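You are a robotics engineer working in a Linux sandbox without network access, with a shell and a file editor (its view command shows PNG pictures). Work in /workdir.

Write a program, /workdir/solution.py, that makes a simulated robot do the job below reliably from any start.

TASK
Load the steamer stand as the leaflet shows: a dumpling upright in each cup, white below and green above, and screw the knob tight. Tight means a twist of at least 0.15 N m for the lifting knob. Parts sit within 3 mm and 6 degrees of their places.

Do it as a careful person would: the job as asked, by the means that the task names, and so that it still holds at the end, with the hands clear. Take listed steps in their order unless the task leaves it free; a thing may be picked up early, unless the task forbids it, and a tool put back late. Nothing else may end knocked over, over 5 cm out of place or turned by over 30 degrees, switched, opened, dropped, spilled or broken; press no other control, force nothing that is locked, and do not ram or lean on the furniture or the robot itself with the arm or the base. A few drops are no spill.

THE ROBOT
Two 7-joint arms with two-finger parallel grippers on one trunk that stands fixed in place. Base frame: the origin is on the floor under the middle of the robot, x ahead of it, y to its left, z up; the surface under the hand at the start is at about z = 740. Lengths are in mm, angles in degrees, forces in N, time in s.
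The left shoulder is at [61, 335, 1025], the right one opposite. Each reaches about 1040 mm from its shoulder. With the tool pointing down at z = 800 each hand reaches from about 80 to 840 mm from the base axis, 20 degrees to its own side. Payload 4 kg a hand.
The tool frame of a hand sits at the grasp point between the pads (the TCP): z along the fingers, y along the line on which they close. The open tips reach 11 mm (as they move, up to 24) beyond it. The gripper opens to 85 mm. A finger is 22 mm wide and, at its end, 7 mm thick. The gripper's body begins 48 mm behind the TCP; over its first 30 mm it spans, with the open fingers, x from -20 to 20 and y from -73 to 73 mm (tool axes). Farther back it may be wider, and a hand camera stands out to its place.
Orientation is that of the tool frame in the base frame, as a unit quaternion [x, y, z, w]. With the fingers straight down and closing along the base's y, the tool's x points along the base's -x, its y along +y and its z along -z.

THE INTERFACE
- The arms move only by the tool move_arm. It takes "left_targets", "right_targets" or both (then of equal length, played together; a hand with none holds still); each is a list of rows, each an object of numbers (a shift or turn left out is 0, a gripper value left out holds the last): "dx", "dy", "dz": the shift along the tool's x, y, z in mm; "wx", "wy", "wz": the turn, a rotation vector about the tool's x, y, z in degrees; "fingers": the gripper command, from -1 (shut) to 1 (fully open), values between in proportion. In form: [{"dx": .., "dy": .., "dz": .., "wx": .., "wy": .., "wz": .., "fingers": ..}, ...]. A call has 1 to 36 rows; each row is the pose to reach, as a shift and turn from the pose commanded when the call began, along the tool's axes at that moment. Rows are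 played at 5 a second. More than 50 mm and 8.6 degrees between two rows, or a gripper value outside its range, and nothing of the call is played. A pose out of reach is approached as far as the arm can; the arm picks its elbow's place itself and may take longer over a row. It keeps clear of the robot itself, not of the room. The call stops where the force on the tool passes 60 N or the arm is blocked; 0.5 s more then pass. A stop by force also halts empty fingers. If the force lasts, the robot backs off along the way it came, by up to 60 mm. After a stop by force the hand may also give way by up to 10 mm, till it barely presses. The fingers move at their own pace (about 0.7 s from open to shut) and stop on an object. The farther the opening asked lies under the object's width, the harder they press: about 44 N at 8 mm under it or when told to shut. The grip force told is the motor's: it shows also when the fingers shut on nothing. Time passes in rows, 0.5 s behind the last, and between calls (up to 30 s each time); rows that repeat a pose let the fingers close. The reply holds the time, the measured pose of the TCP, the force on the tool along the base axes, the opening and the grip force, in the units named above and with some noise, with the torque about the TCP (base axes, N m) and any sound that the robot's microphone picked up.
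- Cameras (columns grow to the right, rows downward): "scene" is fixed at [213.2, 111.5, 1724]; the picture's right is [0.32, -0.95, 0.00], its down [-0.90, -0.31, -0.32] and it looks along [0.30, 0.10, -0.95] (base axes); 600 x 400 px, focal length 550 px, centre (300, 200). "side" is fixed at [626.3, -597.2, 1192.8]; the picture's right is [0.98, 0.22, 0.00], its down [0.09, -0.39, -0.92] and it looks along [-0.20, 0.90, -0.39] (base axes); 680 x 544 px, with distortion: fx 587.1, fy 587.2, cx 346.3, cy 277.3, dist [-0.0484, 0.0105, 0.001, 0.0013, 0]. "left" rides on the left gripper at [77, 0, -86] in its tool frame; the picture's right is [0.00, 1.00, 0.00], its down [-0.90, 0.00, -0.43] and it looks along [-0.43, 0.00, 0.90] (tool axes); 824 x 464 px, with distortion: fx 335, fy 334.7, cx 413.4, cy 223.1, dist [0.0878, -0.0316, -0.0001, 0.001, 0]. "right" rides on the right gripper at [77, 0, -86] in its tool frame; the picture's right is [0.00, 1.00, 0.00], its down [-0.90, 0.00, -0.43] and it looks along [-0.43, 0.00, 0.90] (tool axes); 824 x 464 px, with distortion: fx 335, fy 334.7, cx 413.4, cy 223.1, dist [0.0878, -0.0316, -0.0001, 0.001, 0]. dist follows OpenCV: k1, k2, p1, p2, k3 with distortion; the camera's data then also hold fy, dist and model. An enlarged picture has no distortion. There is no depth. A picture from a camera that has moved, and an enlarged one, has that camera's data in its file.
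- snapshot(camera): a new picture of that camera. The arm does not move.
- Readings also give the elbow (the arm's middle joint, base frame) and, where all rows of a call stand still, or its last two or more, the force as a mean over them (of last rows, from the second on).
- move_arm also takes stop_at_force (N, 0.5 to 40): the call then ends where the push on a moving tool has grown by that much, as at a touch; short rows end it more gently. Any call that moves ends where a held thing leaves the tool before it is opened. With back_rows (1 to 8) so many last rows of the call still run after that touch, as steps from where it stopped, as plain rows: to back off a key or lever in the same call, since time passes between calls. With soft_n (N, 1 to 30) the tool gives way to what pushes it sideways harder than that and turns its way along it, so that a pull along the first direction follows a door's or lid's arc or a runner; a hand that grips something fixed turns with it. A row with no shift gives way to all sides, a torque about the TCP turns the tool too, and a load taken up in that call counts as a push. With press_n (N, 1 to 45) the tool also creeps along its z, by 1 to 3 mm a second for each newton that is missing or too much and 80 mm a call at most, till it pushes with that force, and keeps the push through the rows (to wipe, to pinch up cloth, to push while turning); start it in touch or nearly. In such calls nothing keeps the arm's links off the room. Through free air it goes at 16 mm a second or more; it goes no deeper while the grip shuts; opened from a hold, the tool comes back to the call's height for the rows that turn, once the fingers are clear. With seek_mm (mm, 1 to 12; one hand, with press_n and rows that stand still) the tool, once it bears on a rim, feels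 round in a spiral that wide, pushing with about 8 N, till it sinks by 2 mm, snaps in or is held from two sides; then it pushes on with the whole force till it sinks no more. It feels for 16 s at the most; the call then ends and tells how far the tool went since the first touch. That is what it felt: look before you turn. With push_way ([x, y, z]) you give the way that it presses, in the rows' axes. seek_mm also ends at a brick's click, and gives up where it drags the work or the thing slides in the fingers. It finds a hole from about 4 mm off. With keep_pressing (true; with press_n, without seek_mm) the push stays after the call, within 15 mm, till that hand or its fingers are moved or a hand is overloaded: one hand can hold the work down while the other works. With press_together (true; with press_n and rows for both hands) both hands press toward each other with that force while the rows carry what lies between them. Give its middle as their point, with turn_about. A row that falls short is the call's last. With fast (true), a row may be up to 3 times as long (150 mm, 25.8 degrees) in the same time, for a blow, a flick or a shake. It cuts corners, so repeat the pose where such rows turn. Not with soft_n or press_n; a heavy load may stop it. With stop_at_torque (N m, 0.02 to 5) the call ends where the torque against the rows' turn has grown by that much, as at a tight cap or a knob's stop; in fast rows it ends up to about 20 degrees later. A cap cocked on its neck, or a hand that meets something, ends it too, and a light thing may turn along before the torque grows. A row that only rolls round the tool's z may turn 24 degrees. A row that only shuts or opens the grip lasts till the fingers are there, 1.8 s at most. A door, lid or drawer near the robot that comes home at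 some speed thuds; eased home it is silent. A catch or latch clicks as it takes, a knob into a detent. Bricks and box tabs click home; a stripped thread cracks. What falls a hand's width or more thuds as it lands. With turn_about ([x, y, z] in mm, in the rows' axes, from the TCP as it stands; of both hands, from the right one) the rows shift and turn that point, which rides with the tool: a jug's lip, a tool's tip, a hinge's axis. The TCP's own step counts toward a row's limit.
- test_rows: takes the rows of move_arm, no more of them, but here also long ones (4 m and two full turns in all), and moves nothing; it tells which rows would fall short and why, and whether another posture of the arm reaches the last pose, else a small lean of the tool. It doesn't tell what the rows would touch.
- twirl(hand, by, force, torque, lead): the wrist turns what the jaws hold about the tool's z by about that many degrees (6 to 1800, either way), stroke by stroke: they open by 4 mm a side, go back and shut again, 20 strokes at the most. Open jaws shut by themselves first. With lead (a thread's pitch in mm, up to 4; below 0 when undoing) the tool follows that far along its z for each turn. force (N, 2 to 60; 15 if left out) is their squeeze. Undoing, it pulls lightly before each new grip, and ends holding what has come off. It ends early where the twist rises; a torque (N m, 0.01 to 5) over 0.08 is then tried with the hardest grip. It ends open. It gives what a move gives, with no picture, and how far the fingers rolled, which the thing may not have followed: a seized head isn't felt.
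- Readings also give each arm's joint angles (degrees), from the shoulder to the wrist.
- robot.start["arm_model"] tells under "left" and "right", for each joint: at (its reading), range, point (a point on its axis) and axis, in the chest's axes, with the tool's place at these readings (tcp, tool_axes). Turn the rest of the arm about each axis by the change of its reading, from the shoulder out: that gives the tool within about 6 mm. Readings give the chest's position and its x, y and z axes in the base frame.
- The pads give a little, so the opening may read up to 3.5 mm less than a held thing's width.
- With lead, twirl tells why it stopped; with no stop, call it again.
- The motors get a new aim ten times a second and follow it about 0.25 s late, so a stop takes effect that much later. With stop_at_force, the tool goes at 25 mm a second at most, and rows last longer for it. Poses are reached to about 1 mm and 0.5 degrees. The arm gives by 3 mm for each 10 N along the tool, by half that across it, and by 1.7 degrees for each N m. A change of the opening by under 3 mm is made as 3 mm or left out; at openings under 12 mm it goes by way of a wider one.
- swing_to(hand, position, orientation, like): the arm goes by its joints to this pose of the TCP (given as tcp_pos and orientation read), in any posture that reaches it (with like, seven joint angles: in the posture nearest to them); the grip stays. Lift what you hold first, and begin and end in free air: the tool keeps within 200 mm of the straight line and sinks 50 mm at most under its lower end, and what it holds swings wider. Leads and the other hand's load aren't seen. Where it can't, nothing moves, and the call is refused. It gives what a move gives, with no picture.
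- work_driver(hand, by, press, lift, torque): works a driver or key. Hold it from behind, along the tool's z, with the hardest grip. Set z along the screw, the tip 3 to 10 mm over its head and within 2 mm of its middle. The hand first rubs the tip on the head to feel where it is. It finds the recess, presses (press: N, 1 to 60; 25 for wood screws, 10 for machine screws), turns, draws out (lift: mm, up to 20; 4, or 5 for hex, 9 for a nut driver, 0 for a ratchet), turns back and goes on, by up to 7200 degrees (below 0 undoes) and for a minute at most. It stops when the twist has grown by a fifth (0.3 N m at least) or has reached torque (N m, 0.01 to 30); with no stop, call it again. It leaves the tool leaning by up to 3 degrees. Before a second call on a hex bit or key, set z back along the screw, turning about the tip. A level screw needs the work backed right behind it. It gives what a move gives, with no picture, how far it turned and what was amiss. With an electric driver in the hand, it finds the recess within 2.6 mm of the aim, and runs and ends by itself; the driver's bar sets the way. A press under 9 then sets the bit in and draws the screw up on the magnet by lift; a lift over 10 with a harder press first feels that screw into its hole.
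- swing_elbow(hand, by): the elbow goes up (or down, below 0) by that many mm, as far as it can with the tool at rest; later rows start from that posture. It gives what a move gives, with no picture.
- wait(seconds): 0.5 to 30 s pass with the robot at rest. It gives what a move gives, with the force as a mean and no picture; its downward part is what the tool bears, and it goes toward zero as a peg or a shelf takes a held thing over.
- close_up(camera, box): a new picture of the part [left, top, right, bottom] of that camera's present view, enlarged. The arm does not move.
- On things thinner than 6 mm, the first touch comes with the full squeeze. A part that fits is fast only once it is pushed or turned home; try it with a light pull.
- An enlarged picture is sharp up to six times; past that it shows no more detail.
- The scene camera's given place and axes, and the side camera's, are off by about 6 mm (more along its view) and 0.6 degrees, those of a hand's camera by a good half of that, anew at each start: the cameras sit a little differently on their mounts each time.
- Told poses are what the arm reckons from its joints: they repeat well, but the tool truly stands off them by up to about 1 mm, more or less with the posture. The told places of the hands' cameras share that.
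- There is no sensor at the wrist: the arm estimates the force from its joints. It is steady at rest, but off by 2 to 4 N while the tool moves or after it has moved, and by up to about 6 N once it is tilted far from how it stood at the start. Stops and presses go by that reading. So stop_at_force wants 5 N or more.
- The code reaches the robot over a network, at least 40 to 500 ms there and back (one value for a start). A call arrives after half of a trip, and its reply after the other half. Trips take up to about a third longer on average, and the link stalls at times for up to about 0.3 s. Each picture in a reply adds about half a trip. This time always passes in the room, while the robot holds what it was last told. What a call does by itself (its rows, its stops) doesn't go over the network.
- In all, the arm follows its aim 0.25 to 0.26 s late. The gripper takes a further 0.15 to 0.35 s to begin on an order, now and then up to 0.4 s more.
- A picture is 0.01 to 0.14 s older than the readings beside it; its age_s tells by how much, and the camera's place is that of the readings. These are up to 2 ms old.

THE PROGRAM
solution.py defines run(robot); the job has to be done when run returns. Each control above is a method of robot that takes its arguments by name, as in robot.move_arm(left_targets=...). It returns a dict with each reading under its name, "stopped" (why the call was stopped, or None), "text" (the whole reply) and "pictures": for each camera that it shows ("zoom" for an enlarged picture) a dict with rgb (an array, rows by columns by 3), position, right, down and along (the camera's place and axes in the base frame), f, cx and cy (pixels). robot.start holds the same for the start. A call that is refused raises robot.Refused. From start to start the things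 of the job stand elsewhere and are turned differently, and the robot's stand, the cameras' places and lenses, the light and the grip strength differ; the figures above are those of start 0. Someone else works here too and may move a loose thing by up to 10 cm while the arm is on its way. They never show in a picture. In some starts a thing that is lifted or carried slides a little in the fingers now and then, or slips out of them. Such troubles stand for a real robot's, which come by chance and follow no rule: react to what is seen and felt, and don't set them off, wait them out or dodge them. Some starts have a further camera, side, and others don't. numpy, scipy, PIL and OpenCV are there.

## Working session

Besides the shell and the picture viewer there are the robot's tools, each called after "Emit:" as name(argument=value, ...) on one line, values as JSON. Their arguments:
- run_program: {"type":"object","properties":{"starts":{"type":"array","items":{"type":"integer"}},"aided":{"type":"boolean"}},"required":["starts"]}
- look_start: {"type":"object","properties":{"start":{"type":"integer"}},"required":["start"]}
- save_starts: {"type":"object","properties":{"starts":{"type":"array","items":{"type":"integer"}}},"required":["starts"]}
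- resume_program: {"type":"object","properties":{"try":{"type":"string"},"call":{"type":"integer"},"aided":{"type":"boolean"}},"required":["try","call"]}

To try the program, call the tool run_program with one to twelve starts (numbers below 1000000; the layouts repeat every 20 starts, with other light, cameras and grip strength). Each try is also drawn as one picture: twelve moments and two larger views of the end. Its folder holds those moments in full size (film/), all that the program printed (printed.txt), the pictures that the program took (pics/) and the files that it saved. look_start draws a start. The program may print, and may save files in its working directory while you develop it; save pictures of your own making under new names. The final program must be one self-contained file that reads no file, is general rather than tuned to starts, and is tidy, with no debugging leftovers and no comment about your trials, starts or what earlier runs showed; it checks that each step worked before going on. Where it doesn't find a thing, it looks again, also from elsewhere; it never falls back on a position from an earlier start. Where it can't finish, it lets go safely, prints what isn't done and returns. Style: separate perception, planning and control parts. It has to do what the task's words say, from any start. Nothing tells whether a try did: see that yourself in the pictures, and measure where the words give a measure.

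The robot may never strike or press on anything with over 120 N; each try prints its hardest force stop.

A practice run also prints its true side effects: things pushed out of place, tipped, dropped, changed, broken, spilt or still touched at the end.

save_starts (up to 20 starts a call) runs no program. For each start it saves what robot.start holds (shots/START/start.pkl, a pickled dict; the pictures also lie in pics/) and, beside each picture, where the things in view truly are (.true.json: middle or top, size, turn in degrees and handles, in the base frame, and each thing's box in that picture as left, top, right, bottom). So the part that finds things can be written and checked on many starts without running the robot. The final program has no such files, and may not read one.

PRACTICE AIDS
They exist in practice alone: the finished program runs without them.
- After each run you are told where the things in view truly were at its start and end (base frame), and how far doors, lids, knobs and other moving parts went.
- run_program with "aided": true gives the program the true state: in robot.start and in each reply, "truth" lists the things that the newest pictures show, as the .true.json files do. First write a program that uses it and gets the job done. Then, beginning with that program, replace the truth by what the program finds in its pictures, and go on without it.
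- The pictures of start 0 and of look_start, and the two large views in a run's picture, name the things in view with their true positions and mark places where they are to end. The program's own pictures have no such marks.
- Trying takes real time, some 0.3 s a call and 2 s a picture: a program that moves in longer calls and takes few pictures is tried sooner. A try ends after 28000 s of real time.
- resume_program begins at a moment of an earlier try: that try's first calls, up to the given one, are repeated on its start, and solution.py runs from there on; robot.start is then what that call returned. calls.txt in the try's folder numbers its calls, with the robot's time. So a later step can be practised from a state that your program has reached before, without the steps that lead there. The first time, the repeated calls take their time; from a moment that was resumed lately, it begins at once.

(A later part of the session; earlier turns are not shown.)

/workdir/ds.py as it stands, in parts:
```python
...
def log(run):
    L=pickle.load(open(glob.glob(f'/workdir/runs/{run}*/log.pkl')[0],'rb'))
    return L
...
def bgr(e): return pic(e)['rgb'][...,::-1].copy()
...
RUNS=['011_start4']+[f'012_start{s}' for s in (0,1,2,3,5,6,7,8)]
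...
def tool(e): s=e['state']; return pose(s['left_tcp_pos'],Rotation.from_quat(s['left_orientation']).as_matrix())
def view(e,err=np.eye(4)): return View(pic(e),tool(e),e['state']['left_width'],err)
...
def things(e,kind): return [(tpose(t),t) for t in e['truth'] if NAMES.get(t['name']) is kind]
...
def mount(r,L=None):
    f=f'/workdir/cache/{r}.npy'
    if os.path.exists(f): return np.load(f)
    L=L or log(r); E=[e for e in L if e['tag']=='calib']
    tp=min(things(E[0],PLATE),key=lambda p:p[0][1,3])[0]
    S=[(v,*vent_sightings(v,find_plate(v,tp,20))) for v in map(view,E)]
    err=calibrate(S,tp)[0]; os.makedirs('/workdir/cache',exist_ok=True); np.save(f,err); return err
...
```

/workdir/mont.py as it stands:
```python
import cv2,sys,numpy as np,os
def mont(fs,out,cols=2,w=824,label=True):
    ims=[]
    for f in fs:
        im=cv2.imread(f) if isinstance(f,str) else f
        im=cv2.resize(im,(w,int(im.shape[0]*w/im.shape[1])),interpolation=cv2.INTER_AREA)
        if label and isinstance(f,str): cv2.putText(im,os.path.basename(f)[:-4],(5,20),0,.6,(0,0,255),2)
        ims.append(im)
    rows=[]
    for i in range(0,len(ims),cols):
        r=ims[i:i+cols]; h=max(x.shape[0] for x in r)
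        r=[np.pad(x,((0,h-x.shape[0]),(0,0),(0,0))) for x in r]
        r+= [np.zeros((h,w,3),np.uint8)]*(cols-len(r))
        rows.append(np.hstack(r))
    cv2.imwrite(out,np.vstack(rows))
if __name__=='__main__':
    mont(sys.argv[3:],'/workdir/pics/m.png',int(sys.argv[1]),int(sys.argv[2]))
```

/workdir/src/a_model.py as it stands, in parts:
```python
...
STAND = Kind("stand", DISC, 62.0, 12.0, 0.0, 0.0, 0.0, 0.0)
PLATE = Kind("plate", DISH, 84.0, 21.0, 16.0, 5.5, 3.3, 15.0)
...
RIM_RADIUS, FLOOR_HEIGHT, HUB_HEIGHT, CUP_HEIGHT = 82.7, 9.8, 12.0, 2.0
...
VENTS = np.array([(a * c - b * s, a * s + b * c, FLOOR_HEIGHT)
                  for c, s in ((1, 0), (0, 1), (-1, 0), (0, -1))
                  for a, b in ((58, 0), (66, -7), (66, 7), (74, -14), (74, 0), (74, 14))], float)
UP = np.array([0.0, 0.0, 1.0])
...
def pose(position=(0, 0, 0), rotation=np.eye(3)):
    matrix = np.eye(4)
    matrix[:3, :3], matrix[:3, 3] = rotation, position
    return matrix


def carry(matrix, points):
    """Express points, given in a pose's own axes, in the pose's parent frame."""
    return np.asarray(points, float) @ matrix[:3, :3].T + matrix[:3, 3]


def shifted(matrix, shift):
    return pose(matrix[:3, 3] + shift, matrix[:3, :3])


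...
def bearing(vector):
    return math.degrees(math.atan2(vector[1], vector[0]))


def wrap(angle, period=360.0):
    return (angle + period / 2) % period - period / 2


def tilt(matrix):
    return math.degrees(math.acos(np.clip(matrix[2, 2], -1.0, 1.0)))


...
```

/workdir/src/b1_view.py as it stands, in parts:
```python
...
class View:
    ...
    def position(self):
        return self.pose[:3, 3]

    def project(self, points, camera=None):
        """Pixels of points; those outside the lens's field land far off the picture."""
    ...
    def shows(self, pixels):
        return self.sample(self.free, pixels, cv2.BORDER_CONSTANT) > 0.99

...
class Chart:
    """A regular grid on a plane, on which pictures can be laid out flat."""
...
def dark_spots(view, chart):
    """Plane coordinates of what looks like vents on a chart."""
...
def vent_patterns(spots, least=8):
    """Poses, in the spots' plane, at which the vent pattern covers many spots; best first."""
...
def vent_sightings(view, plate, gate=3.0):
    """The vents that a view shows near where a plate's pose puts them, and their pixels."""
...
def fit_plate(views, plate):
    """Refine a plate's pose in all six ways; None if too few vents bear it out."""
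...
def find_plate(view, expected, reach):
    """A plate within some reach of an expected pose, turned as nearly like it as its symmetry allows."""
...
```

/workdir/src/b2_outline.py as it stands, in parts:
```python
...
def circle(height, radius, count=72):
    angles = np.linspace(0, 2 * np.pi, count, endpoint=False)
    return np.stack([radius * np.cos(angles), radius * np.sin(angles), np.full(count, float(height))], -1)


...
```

View /workdir/pics/m.png

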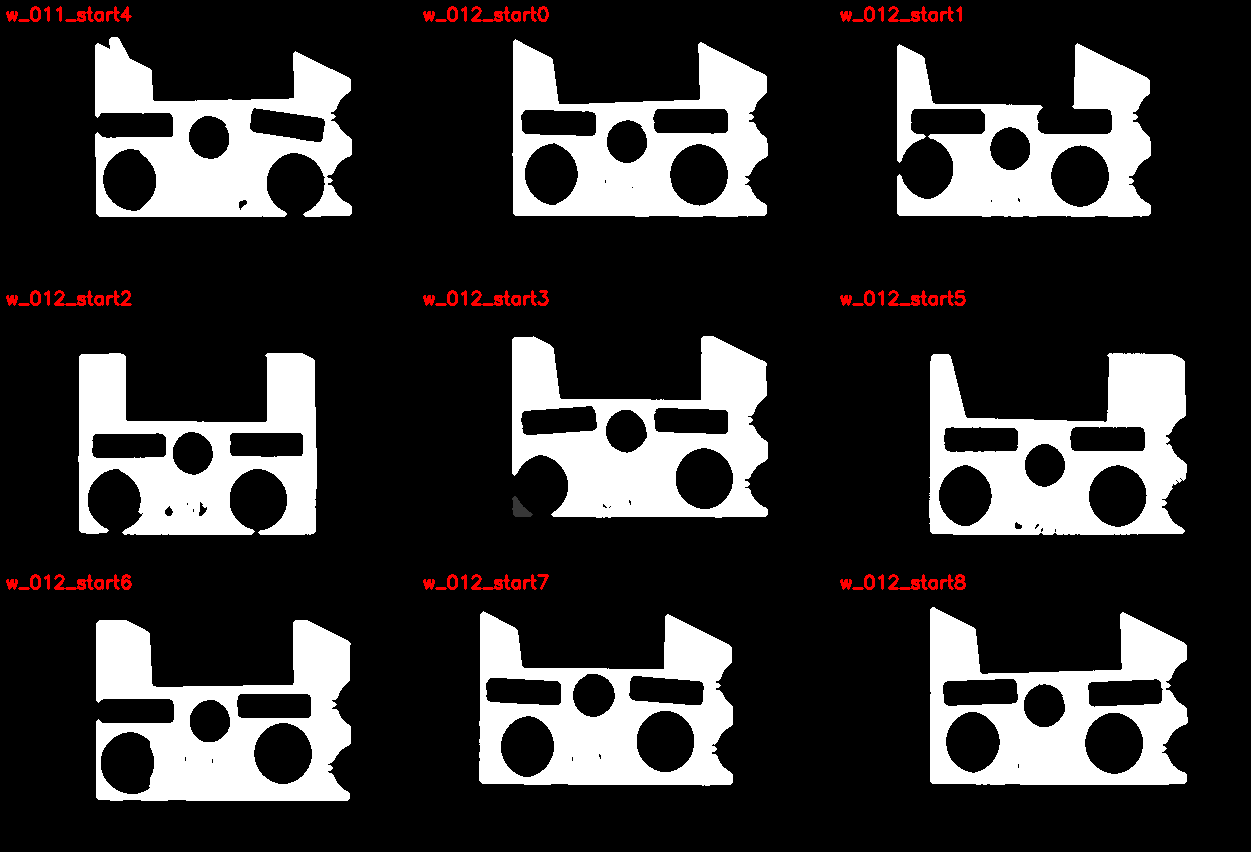

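```bash
cd /workdir && for f in t6 t7 t8 t9b; do echo "--- $f"; cat $f.py; done; grep -h "placed" runs/012_start{1,2,6}/printed.txt | head -45
```

```text
--- t6
from ds import *
import sys,collections
from mont import mont
rng=np.random.default_rng(0)
R=collections.defaultdict(list); ims=[]
for r in RUNS:
    L=log(r); err=mount(r,L)
    for e in L:
        tag,_,name=e['tag'].partition(' ')
        if tag not in ('lifted','carried') or name=='plate': continue
        kind=KINDS[name]; T=tool(e); v=view(e,err)
        tp,t=min(things(e,kind),key=lambda p:np.linalg.norm(p[0][:3,3]-T[:3,3]))
        if np.linalg.norm(tp[:3,3]-T[:3,3])>70 or e['state']['left_grasp_force']<.25: continue
        x,y,z=T[:3,:3].T
        g=shifted(tp,rng.uniform(-4,4)*x+rng.uniform(-4,4)*z)
        g=search_outline([v],kind,g,grid([x,z],9))
        f0=fit_outline([v],kind,g,[x,y,z]); f=fit_outline([v],kind,f0.pose,[x,y,z],[y])
        R[name,tag].append(np.r_[(f0.pose-tp)[:3,3]@T[:3,:3],f0.support,(f.pose-tp)[:3,3]@T[:3,:3],math.degrees(f.pose[:3,2]@x-UP@x),f.support])
        if 'dump' not in name and r in RUNS[1:5] and tag=='carried': ims.append(crop(v,draw(v,kind,f.pose),f.pose,kind))
for k,a in sorted(R.items()):
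    a=np.array(a); print(k,len(a),'\n  mean',np.round(a.mean(0),2),'sd',np.round(a.std(0),2),'max',np.round(np.abs(a[:,[0,4]]).max(0),1),'minsup',a[:,3].min().round(2))
mont(ims,'pics/m.png',5,320)
--- t7
from ds import *
from mont import mont
prof=np.array(PURSE.bodies[0],float)
ims=[]
def surf(rs,n=180):
    # profile by radius on upper side
    up=prof[3:][::-1]; hs=np.interp(rs,np.r_[0,up[:,1]],np.r_[30,up[:,0]])
    return np.stack([circle(h,r,n) for h,r in zip(hs,rs)])
rs=np.arange(0,19,.25)
for r in RUNS[1:8:2]:
    L=log(r); err=mount(r,L)
    E=[e for e in L if e['tag'].startswith('hoverzoom') and 'dump' in e['tag']]
    for e in (E[0],E[-1]):
        kind=KINDS[e['tag'].partition(' ')[2]]; T=tool(e); v=view(e,err)
        tp=min(things(e,kind),key=lambda p:apart(p[0],T))[0]
        f=fit_outline([v],kind,tp,XY)
        im=v.sample(v.rgb,v.project(carry(f.pose,surf(rs))))
        g=np.log(im.mean(2)+10); F=np.abs(np.fft.rfft(g,axis=1))/180
        print(r,np.round(F[16:60,8:18].mean(0)*1000), np.round(F[::6,12]*1000))
        ims.append(cv2.resize(im[...,::-1].astype(np.uint8),(540,228)))
    e=[e for e in L if e['tag'].startswith('carried') and 'dump' in e['tag']][0]; ims.append(cv2.resize(bgr(e),(540,304)))
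mont(ims,'pics/m.png',3,540)
--- t8
from ds import *
R=[]
for r in RUNS:
    L=log(r); err=mount(r,L)
    for i,e in enumerate(L[:-1]):
        tag,_,name=e['tag'].partition(' ')
        if tag!='open' or 'dump' not in name or L[i+1]['state']['left_grasp_force']<1 : continue
        kind=KINDS[name]; T=tool(e); v=view(e,err)
        tp=min(things(e,kind),key=lambda p:apart(p[0],T))[0]
        f=fit_outline([v,view(L[i-1],err)],kind,tp,XY)
        T2=tool(L[i+1]); v2=view(L[i+1],err); w=L[i+1]['state']['left_width']
        if abs(tool_angles(T)[1])>3: continue
        h=np.linalg.inv(T)@f.pose; h[1,3]=0
        P=pose((T2@h)[:3,3],T2[:3,:3]@TOOL_DOWN)
        def W(c): return P@pose([c[3]*0,c[4],0])@np.diag([1+c[0]/40,1+c[1]/40,1+c[2]/30,1])
        c=np.array([0,-4,0,0,0.]); im=v2.smoothed(P[:3,3],.25)
        for reach in (2.5,2,1.2):
            o=Outline(v2,kind,W(c)); px,cl=o.edges(im,W(c),reach)
            s=least_squares(lambda c:np.r_[cl*((v2.project(carry(W(c),o.points))-px)*o.normals).sum(1)/o.scale,.01*c],c,loss='cauchy',f_scale=.1); c=s.x
        R.append(np.r_[w,c])
R=np.array(R); print(len(R),np.median(R,0).round(2),R.std(0).round(2)); print(R[::5].round(2))
--- t9b
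from ds import *
import collections, ds; ds.BLUR,ds.FAINT=0.4,0.015
from mont import mont
R=collections.defaultdict(list); rng=np.random.default_rng(0); bad=[]
for r in RUNS:
    L=log(r); err=mount(r,L)
    for i,e in enumerate(L):
        tag,_,name=e['tag'].partition(' ')
        if 'dump' not in name or tag not in('hoverzoom','placed','carried','lifted'): continue
        if r=='012_start0' and i>38: continue
        kind=KINDS[name]; T=tool(e); v=view(e,err); x,y,z=T[:3,:3].T
        if tag=='placed': tp=min(things(e,kind),key=lambda p:apart(p[0],T))[0]
        else: tp=min(things(e,kind),key=lambda p:np.linalg.norm(p[0][:3,3]-T[:3,3]))[0]
        if tag in('carried','lifted'):
            if e['state']['left_grasp_force']<.8: continue
            g=pose(tp[:3,3],turn(UP*tool_angles(T)[0]))@np.diag([1,(e['state']['left_width']+1.7)/40,1,1])
            g=search_outline([v],kind,shifted(g,x*rng.uniform(-4,4)),grid([x],8))
            f=fit_outline([v],kind,g,[x,y]); p=fit_pleats([v],f.pose,grid([y],30,1))
            f=fit_outline([v],kind,p.pose,[x,y])
        else:
            g=search_outline([v],kind,shifted(tp,np.r_[rng.uniform(-4,4,2),0]),grid(XY,8))
            f=fit_outline([v],kind,g,XY); p=fit_pleats([v],f.pose,grid(XY,25,1.5))
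            f=fit_outline([v],kind,p.pose,XY)
        d=(carry(f.pose,BELLY)-carry(tp,BELLY))@T[:3,:3]; a=np.degrees(unit(p.pose[:3,2])@T[:3,:2]-UP@T[:3,:2])
        R[name,tag].append(np.r_[d[:2],a,f.support,p.support])
        if np.abs(d).max()>2 or np.abs(a).max()>5: bad.append(crop(v,draw(v,kind,f.pose),f.pose,kind)); print(r,e['tag'],R[name,tag][-1].round(2))
for k,a in sorted(R.items()):
    a=np.array(a); print(k,len(a),'mean',np.round(a.mean(0),2),'sd',np.round(a.std(0),2),'max',np.round(np.abs(a[:,:4]).max(0),1),'minsup',a[:,4:].min(0).round(2))
if bad: mont(bad[:15],'pics/m.png',5,320)
   placed [1. 1. 0.] -107
   placed [0. 0. 0.] -90
   placed [0. 0. 0.] 0 yaw 135
   placed [-1. -1.  0.] 0 yaw 135
   placed [0. 0. 0.] 0 yaw -135
   placed [ 0. -1.  0.] 0 yaw -135
   placed [0. 0. 0.] -39
   placed [1. 0. 0.] -90
   placed [0. 0. 0.] 0 yaw 135
   placed [0. 0. 0.] 0 yaw 135
   placed [0. 0. 0.] 0 yaw -135
   placed [0. 1. 0.] 0 yaw -135
   placed [-1.  0.  0.] 140
   placed [ 0. -1.  0.] -90
   placed [ 1. -1.  0.] 0 yaw 135
   placed [-1.  0.  0.] 0 yaw 135
   placed [ 0. -1.  0.] 0 yaw -135
   placed [ 0. -1.  0.] 0 yaw -135
   placed [0. 0. 0.] 40
   placed [0. 0. 0.] -90
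   placed [0. 0. 0.] 0 yaw 135
   placed [0. 1. 0.] 0 yaw 135
   placed [0. 0. 0.] 0 yaw -135
   placed [0. 1. 0.] 0 yaw -135
   placed [1. 0. 0.] -88
   placed [1. 0. 0.] -90
   placed [0. 1. 0.] 0 yaw 135
   placed [0. 0. 0.] 0 yaw 135
   placed [ 1. -1.  0.] 0 yaw -135
   placed [0. 0. 0.] 0 yaw -135
   placed [1. 0. 0.] 179
   placed [0. 0. 0.] -90
   placed [1. 0. 0.] 0 yaw 135
   placed [0. 0. 0.] 0 yaw 135
   placed [-1.  0.  0.] 0 yaw -135
   placed [-1. -1.  0.] 0 yaw -135
```

```bash
cd /workdir && head -c 5000 runs/012_start1/printed.txt; echo; grep -i -m12 -E "twirl|stop" runs/012_start1/calls.txt | cut -c1-300; ls runs/012_start1
```

```text
13 things
short sleeve grasp 0.6 (np.float64(180.0), 0) [352. 309. 748.]
   lifted [0.2 0.7 0. ] tilt 0 (19.6, 34.9) 19.6 34.4 
   carried [-0.   0.4  0.9] tilt 0 None 19.6 35.2 
   felt False left 13.6
   placed [1. 1. 0.] -107
plate grasp 0.3 (np.float64(0.0), False) [443. 500. 740.]
   lifted [-0.3 -0.4  2.7] tilt 2 (2.9, 29.9) 2.9 29.6 
   carried [ 1.  -0.4 -0.9] tilt 2 None 2.9 30.0 
   felt False left -2.1
   placed [0. 0. 0.] -90
white dumpling grasp 0.9 (np.float64(240.0), 0) [584. 371. 748.]
   lifted [0.6 0.2 0. ] tilt 0 (35.3, 2.6) 35.3 2.7 
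   carried [-0.3 -0.3  0. ] tilt 0 None 35.3 2.9 
   placed [0. 0. 0.] 0 yaw 135
white dumpling grasp 0.9 (np.float64(240.0), 0) [584. 427. 748.]
   lifted [-0.2  0.   0.6] tilt 0 (34.7, 2.7) 34.7 2.4 
   carried [ 0.5 -0.4 -0.3] tilt 0 None 34.7 2.6 
   placed [-1. -1.  0.] 0 yaw 135
white dumpling grasp 1.0 (np.float64(240.0), 0) [584. 483. 748.]
   lifted [0.5 0.2 0. ] tilt 0 (35.6, 6.6) 34.7 3.4 
   carried [-0.4  0.4 -0.3] tilt 0 None 34.7 3.7 
   placed [0. 0. 0.] 0 yaw -135
white dumpling grasp 1.5 (np.float64(105.0), 0) [584. 539. 748.]
   lifted [-0.3  0.  -0. ] tilt 0 (34.7, 2.5) 34.7 2.3 
   carried [ 0.2 -0.2  0. ] tilt 0 None 34.7 2.4 
   placed [ 0. -1.  0.] 0 yaw -135
long sleeve grasp 6.0 (np.float64(135.0), 0) [359. 252. 748.]
   lifted [-0.6 -0.4 -0.1] tilt 0 (19.6, 35.0) 19.6 34.5 
   carried [ 1.  -0.2 -0.1] tilt 0 None 19.6 34.5 
   felt True left 0.2
   placed [0. 0. 0.] -39
plate grasp 0.4 (np.float64(337.5), False) [422.  54. 740.]
   lifted [ 2.4 -0.5  1.2] tilt 1 (3.6, 31.3) 3.6 31.8 
   carried [-0.2 -0.4  0.1] tilt 2 None 3.6 31.3 
   felt False left -1.8
   placed [1. 0. 0.] -90
green dumpling grasp 0.7 (np.float64(120.0), 0) [584. 159. 748.]
   lifted [ 0.6 -0.7  0.2] tilt 0 (35.3, 3.6) 35.3 3.4 
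   carried [-0.6  0.7 -0.2] tilt 0 None 35.3 3.0 
   placed [0. 0. 0.] 0 yaw 135
green dumpling grasp 0.8 (np.float64(120.0), 0) [584. 103. 748.]
   lifted [-0.  -0.9  0.3] tilt 0 (35.3, 3.2) 35.3 2.8 
   carried [ 0.1  0.1 -0.2] tilt 0 None 35.3 3.4 
   placed [0. 0. 0.] 0 yaw 135
green dumpling grasp 0.9 (np.float64(120.0), 0) [584.  47. 748.]
   lifted [ 0.3 -0.5  0.3] tilt 0 (34.7, 2.9) 34.7 2.9 
   carried [-0.2  0.8 -0.4] tilt 0 None 34.7 2.5 
   placed [0. 0. 0.] 0 yaw -135
green dumpling grasp 0.5 (np.float64(150.0), 0) [584.  -9. 748.]
   lifted [-0.1  0.2  0.1] tilt 0 (35.6, 2.3) 35.6 2.3 
   carried [-0.8  0.1  0.6] tilt 0 None 35.6 2.0 
   placed [0. 1. 0.] 0 yaw -135
knob grasp 0.2 (np.float64(165.0), 0) [366. 194. 748.]
   lifted [-0.3  0.6 -0.3] tilt 1 (31.7, 35.0) 31.7 35.0 
   carried [-0.4  0.3 -0. ] tilt 1 None 31.7 35.5 
   felt True left 7.8
   twirl None [502.2, 265.5, 895.9] 930.0
   twirl None [502.3, 264.9, 894.2] 720.0
   twirl the twist at the wrist rose to the torque asked for [502.9, 265.4, 894.0] 501.0
ALL PLACED
.............................................................................................................................................................................................................................................................................................................................................................................................................................................................................................................................................................................................................................................................................................................................................................................................................................................................................................................................................................................................................................................................................................................................................................................................................................................................................................................................................................................................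..........................................................................................................................................................................................................................................................................................................................................................................................................................................................................................................................................................................................................................................................................................................................................................................................................................
319 593.3 s twirl
320 654.6 s twirl
321 709.5 s twirl
calls.txt
film
film.png
log.pkl
pics
printed.txt
solution.py
```

```bash
cd /workdir && cat > t16.py <<'EOF'
from ds import *
import collections,time
R=collections.defaultdict(list); rng=np.random.default_rng(0)
for r in RUNS:
    L=log(r); err=mount(r,L); second=False
    for i,e in enumerate(L):
        tag=e['tag']
        if tag=='placed long sleeve': second=True
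        if not('plate' in tag or tag in('standview','scan') or tag.startswith(('overcup','overpost','placed'))): continue
        v=view(e,err); T=tool(e); P=things(e,PLATE); S=things(e,STAND)
        if not P: continue
        if tag=='scan':
            t=time.time(); plane=pose((0,0,749.8)); sp=dark_spots(v,Chart(plane,(180,v.position[1]-130),(700,v.position[1]+200),.6)); pat=vent_patterns(sp)
            F=[fit_plate([v],plane@p@pose(-FLOOR_HEIGHT*UP)) for p in pat]
            print(r,'scan',[None if f is None else (round(min(np.linalg.norm(f[:3,3]-p[:3,3]) for p,_ in P),1),round(tilt(f),1)) for f in F],len(sp),round(time.time()-t,1))
            continue
        if tag.split()[0] in('hover','open','lifted','carried'): tp,t=min(P,key=lambda p:np.linalg.norm(p[0][:3,3]-T[:3,3]))
        else:
            C=[p for p in P if S and np.linalg.norm(p[0][:2,3]-S[0][1]['centre'][:2])<4]
            if not C: continue
            tp,t=max(C,key=lambda p:p[0][2,3])
        g=shifted(tp,np.r_[rng.uniform(-5,5,2),0])
        f=find_plate(v,g,20)
        if f is None: R[tag,second].append([np.nan]*5); continue
        R[tag,second].append(np.r_[(f-tp)[:3,3],tilt(f)-t['tilt'],wrap(bearing(f[:3,0])-bearing(tp[:3,0]))])
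for k,a in sorted(R.items()):
    a=np.array(a); print(k,len(a),'miss',np.isnan(a[:,0]).sum(),'mean',np.nanmean(a,0).round(2),'sd',np.nanstd(a,0).round(2),'max',np.nanmax(np.abs(a),0).round(1))
EOF
python t16.py 2>&1 | grep -v Warn
```

```text
011_start4 scan [(np.float64(0.9), 0.1), (np.float64(104.9), 41.8), (np.float64(106.5), 23.3), None, None] 25 0.5
011_start4 scan [] 16 0.1
011_start4 scan [(np.float64(1.7), 0.2), (np.float64(107.4), 24.9), (np.float64(104.7), 29.9)] 22 0.2
011_start4 scan [(np.float64(0.7), 0.1), (np.float64(104.6), 16.5), (np.float64(93.9), 2.4)] 35 0.3
012_start0 scan [(np.float64(0.1), 0.2), (np.float64(103.9), 41.1), (np.float64(105.7), 25.5), None, None] 27 0.4
012_start0 scan [] 16 0.1
012_start0 scan [(np.float64(0.5), 0.2), (np.float64(105.3), 32.6), None] 23 0.2
012_start0 scan [(np.float64(0.7), 0.3), (np.float64(108.0), 9.0), (np.float64(93.0), 2.0)] 30 0.2
012_start1 scan [(np.float64(0.3), 0.1), (np.float64(105.2), 27.0), None, None, (np.float64(92.9), 4.1)] 29 0.4
012_start1 scan [] 18 0.1
012_start1 scan [(np.float64(0.5), 0.3), (np.float64(105.1), 32.8), None] 32 0.3
012_start1 scan [(np.float64(0.6), 0.1), (np.float64(107.3), 9.1), (np.float64(95.5), 3.3)] 36 0.3
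012_start2 scan [(np.float64(0.8), 0.2), (np.float64(104.3), 20.9), (np.float64(95.0), 6.3)] 20 0.2
012_start2 scan [(np.float64(1.6), 0.2)] 20 0.1
012_start2 scan [(np.float64(0.7), 0.3), (np.float64(104.6), 16.3), None] 27 0.2
012_start2 scan [(np.float64(1.6), 0.2), (np.float64(107.1), 12.3), None] 20 0.2
012_start3 scan [(np.float64(1.3), 0.2), (np.float64(106.1), 16.8), None, None, (np.float64(94.2), 5.1)] 25 0.3
012_start3 scan [] 19 0.1
012_start3 scan [(np.float64(0.8), 0.5), (np.float64(106.0), 23.6), (np.float64(94.2), 39.2)] 36 0.3
012_start3 scan [(np.float64(0.4), 0.2), (np.float64(104.8), 13.0), None] 27 0.2
012_start5 scan [(np.float64(0.7), 0.4), None, (np.float64(106.1), 15.7), None, None] 35 0.4
012_start5 scan [] 15 0.1
012_start5 scan [(np.float64(1.4), 0.6), (np.float64(105.3), 19.9), (np.float64(92.4), 56.3)] 27 0.3
012_start5 scan [(np.float64(1.3), 0.4), None, None] 28 0.2
012_start6 scan [(np.float64(0.3), 0.2), (np.float64(105.2), 37.3), (np.float64(106.4), 19.0), None, (np.float64(94.7), 10.6)] 25 0.4
012_start6 scan [] 17 0.1
012_start6 scan [(np.float64(0.4), 0.1), (np.float64(105.8), 28.3), None] 30 0.3
012_start6 scan [(np.float64(0.9), 0.2), None, (np.float64(93.5), 2.0)] 25 0.2
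012_start7 scan [(np.float64(1.5), 0.4), (np.float64(104.3), 33.2), None] 20 0.3
012_start7 scan [] 14 0.1
012_start7 scan [(np.float64(1.0), 0.5), (np.float64(105.3), 31.9), None] 23 0.3
012_start7 scan [(np.float64(0.9), 0.3), (np.float64(107.3), 9.6), (np.float64(93.7), 2.1)] 30 0.3
012_start8 scan [(np.float64(0.9), 0.1), (np.float64(105.7), 27.0), (np.float64(103.2), 39.9), None, None] 26 0.4
012_start8 scan [] 18 0.1
012_start8 scan [(np.float64(1.1), 0.3), (np.float64(103.8), 34.4), None] 28 0.2
012_start8 scan [(np.float64(1.4), 0.1), None, None] 33 0.2
('carried plate', False) 10 miss 0 mean [-0.25 -0.25 -0.02  0.02  0.14] sd [0.43 0.46 0.53 0.31 0.31] max [0.9 0.9 1.  0.7 0.8]
('carried plate', True) 7 miss 2 mean [-0.34  0.07 -0.05 -0.28 -0.02] sd [0.54 0.71 0.42 0.38 0.27] max [0.9 1.4 0.8 0.8 0.5]
('hover plate', False) 12 miss 0 mean [-0.27  0.03 -0.02  0.19  0.27] sd [0.43 0.42 0.39 0.09 0.29] max [1.1 0.8 0.7 0.4 0.7]
('hover plate', True) 7 miss 0 mean [-0.2   0.34  0.14  0.17 -0.01] sd [0.36 0.62 0.48 0.06 0.42] max [0.8 1.2 0.8 0.3 0.7]
('lifted plate', False) 12 miss 0 mean [-0.17 -0.13  0.01  0.2   0.25] sd [0.27 0.49 0.45 0.3  0.32] max [0.6 1.1 0.8 0.6 0.7]
('lifted plate', True) 7 miss 2 mean [-0.54  0.01 -0.14 -0.    0.03] sd [0.29 0.74 0.49 0.25 0.29] max [0.9 1.2 0.8 0.4 0.4]
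('open plate', False) 12 miss 1 mean [-0.23 -0.22  0.11  0.21  0.2 ] sd [0.46 0.84 0.57 0.21 0.29] max [1.  2.3 1.4 0.7 0.7]
('open plate', True) 7 miss 2 mean [-0.27  0.32 -0.05  0.15  0.01] sd [0.21 0.6  0.35 0.06 0.32] max [0.7 1.3 0.6 0.3 0.5]
('overcup green dumpling', True) 28 miss 0 mean [-0.07 -0.02  0.1   0.18 -0.01] sd [0.48 0.49 0.34 0.07 0.27] max [1.2 0.8 0.6 0.4 0.6]
('overcup white dumpling', False) 33 miss 0 mean [0.01 0.22 0.07 0.19 0.11] sd [0.43 0.67 0.35 0.08 0.33] max [1.1 1.1 0.7 0.4 1. ]
('overpost knob', True) 7 miss 0 mean [ 0.07 -0.06  0.09  0.18  0.04] sd [0.53 0.48 0.33 0.09 0.38] max [0.8 0.8 0.6 0.3 0.7]
('overpost long sleeve', False) 7 miss 0 mean [0.16 0.2  0.09 0.22 0.14] sd [0.5  0.7  0.25 0.08 0.2 ] max [0.8 1.3 0.5 0.3 0.4]
('placed green dumpling', True) 28 miss 0 mean [-0.02 -0.    0.11  0.17  0.01] sd [0.51 0.42 0.32 0.05 0.29] max [1.1 0.7 0.7 0.3 0.7]
('placed knob', True) 7 miss 0 mean [-0.05  0.13  0.07  0.18  0.14] sd [0.54 0.61 0.5  0.07 0.41] max [0.8 1.  1.  0.3 0.7]
('placed long sleeve', True) 7 miss 0 mean [0.14 0.25 0.13 0.19 0.13] sd [0.42 0.58 0.17 0.04 0.2 ] max [0.7 1.  0.4 0.3 0.4]
('placed plate', False) 9 miss 0 mean [-0.11  0.14 -0.22  0.18  0.1 ] sd [0.25 0.59 0.39 0.08 0.35] max [0.7 1.  0.9 0.4 0.9]
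('placed plate', True) 7 miss 0 mean [-0.13  0.16  0.07  0.19 -0.1 ] sd [0.43 0.52 0.51 0.08 0.34] max [0.8 1.  0.7 0.3 0.6]
('placed white dumpling', False) 32 miss 0 mean [-0.02  0.18  0.07  0.19  0.08] sd [0.47 0.69 0.33 0.08 0.31] max [1.2 1.2 0.6 0.4 1. ]
('standview', True) 7 miss 0 mean [0.24 0.21 0.13 0.17 0.14] sd [0.54 0.65 0.33 0.04 0.21] max [1.2 1.1 0.7 0.2 0.4]
```

```bash
cd /workdir && cat > t17.py <<'EOF'
from ds import *
from mont import mont
ims=[]
for r in RUNS:
    L=log(r); err=mount(r,L)
    for i,e in enumerate(L):
        if e['tag'] not in('open plate','lifted plate','carried plate'): continue
        v=view(e,err); T=tool(e); P=things(e,PLATE)
        tp,t=min(P,key=lambda p:np.linalg.norm(p[0][:3,3]-T[:3,3]))
        f=find_plate(v,tp,20)
        n=len(vent_sightings(v,f if f is not None else tp,4)[0]); h=np.linalg.inv(tp)@T
        print(r,e['tag'],f is not None,n,v.shows(v.project(carry(tp,VENTS))).sum(),round(wrap(bearing(h[:3,3]),90)),np.sign((np.linalg.inv(T)@tp)[1,3]))
        if f is None:
            im=bgr(e)
            for p in vent_sightings(v,tp,4)[1]: cv2.circle(im,tuple(p.round().astype(int).tolist()),6,(0,0,255),1)
            ims.append(im)
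mont(ims[:6],'pics/m.png',2,824)
EOF
python t17.py | awk '{printf "%s | ", $0} NR%3==0 {print ""}'
```

```text
011_start4 open plate True 11 11 0 -1.0 | 011_start4 lifted plate True 15 15 0 -1.0 | 011_start4 carried plate True 15 15 0 -1.0 | 
011_start4 open plate True 13 13 -45 -1.0 | 011_start4 lifted plate True 14 15 45 -1.0 | 011_start4 carried plate True 13 15 45 -1.0 | 
012_start0 open plate True 17 18 -23 -1.0 | 012_start0 lifted plate True 18 18 -23 -1.0 | 012_start0 carried plate True 18 18 -23 -1.0 | 
012_start1 open plate True 10 11 0 -1.0 | 012_start1 lifted plate True 12 13 0 -1.0 | 012_start1 carried plate True 12 12 0 -1.0 | 
012_start1 open plate True 16 17 -22 -1.0 | 012_start1 lifted plate True 16 16 -22 -1.0 | 012_start1 carried plate True 16 16 -22 -1.0 | 
012_start2 open plate True 18 18 27 1.0 | 012_start2 lifted plate True 24 24 22 1.0 | 012_start2 open plate True 14 18 25 1.0 | 
012_start2 lifted plate True 24 24 23 1.0 | 012_start2 open plate True 12 14 0 -1.0 | 012_start2 lifted plate True 15 14 0 -1.0 | 
012_start2 carried plate True 15 14 0 -1.0 | 012_start2 open plate False 7 8 -22 1.0 | 012_start2 lifted plate False 9 9 -22 1.0 | 
012_start2 carried plate False 9 9 -23 1.0 | 012_start3 open plate True 14 15 45 -1.0 | 012_start3 lifted plate True 15 16 45 -1.0 | 
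012_start3 carried plate True 15 16 45 -1.0 | 012_start3 open plate True 14 14 45 -1.0 | 012_start3 lifted plate True 14 15 -45 -1.0 | 
012_start3 carried plate True 14 16 -44 -1.0 | 012_start5 open plate True 11 11 23 -1.0 | 012_start5 lifted plate True 11 11 22 -1.0 | 
012_start5 carried plate True 11 11 21 -1.0 | 012_start6 open plate True 12 15 0 -1.0 | 012_start6 lifted plate True 15 15 0 -1.0 | 
012_start6 carried plate True 15 15 1 -1.0 | 012_start6 open plate True 14 14 45 -1.0 | 012_start6 lifted plate True 16 16 -45 -1.0 | 
012_start6 carried plate True 16 16 45 -1.0 | 012_start7 open plate True 12 13 0 -1.0 | 012_start7 lifted plate True 14 14 0 -1.0 | 
012_start7 carried plate True 14 14 0 -1.0 | 012_start7 open plate False 7 7 -22 1.0 | 012_start7 lifted plate False 6 7 -21 1.0 | 
012_start7 carried plate False 6 8 -22 1.0 | 012_start8 open plate True 18 18 -23 -1.0 | 012_start8 lifted plate True 18 18 -22 -1.0 | 
012_start8 carried plate True 24 24 -37 1.0 | 012_start8 open plate True 18 18 -23 -1.0 | 012_start8 lifted plate True 18 18 -22 -1.0 | 
012_start8 carried plate True 18 18 -22 -1.0 | 012_start8 open plate True 15 15 -45 -1.0 | 012_start8 lifted plate True 17 15 -45 -1.0 | 
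012_start8 carried plate True 16 15 -44 -1.0 | 
```

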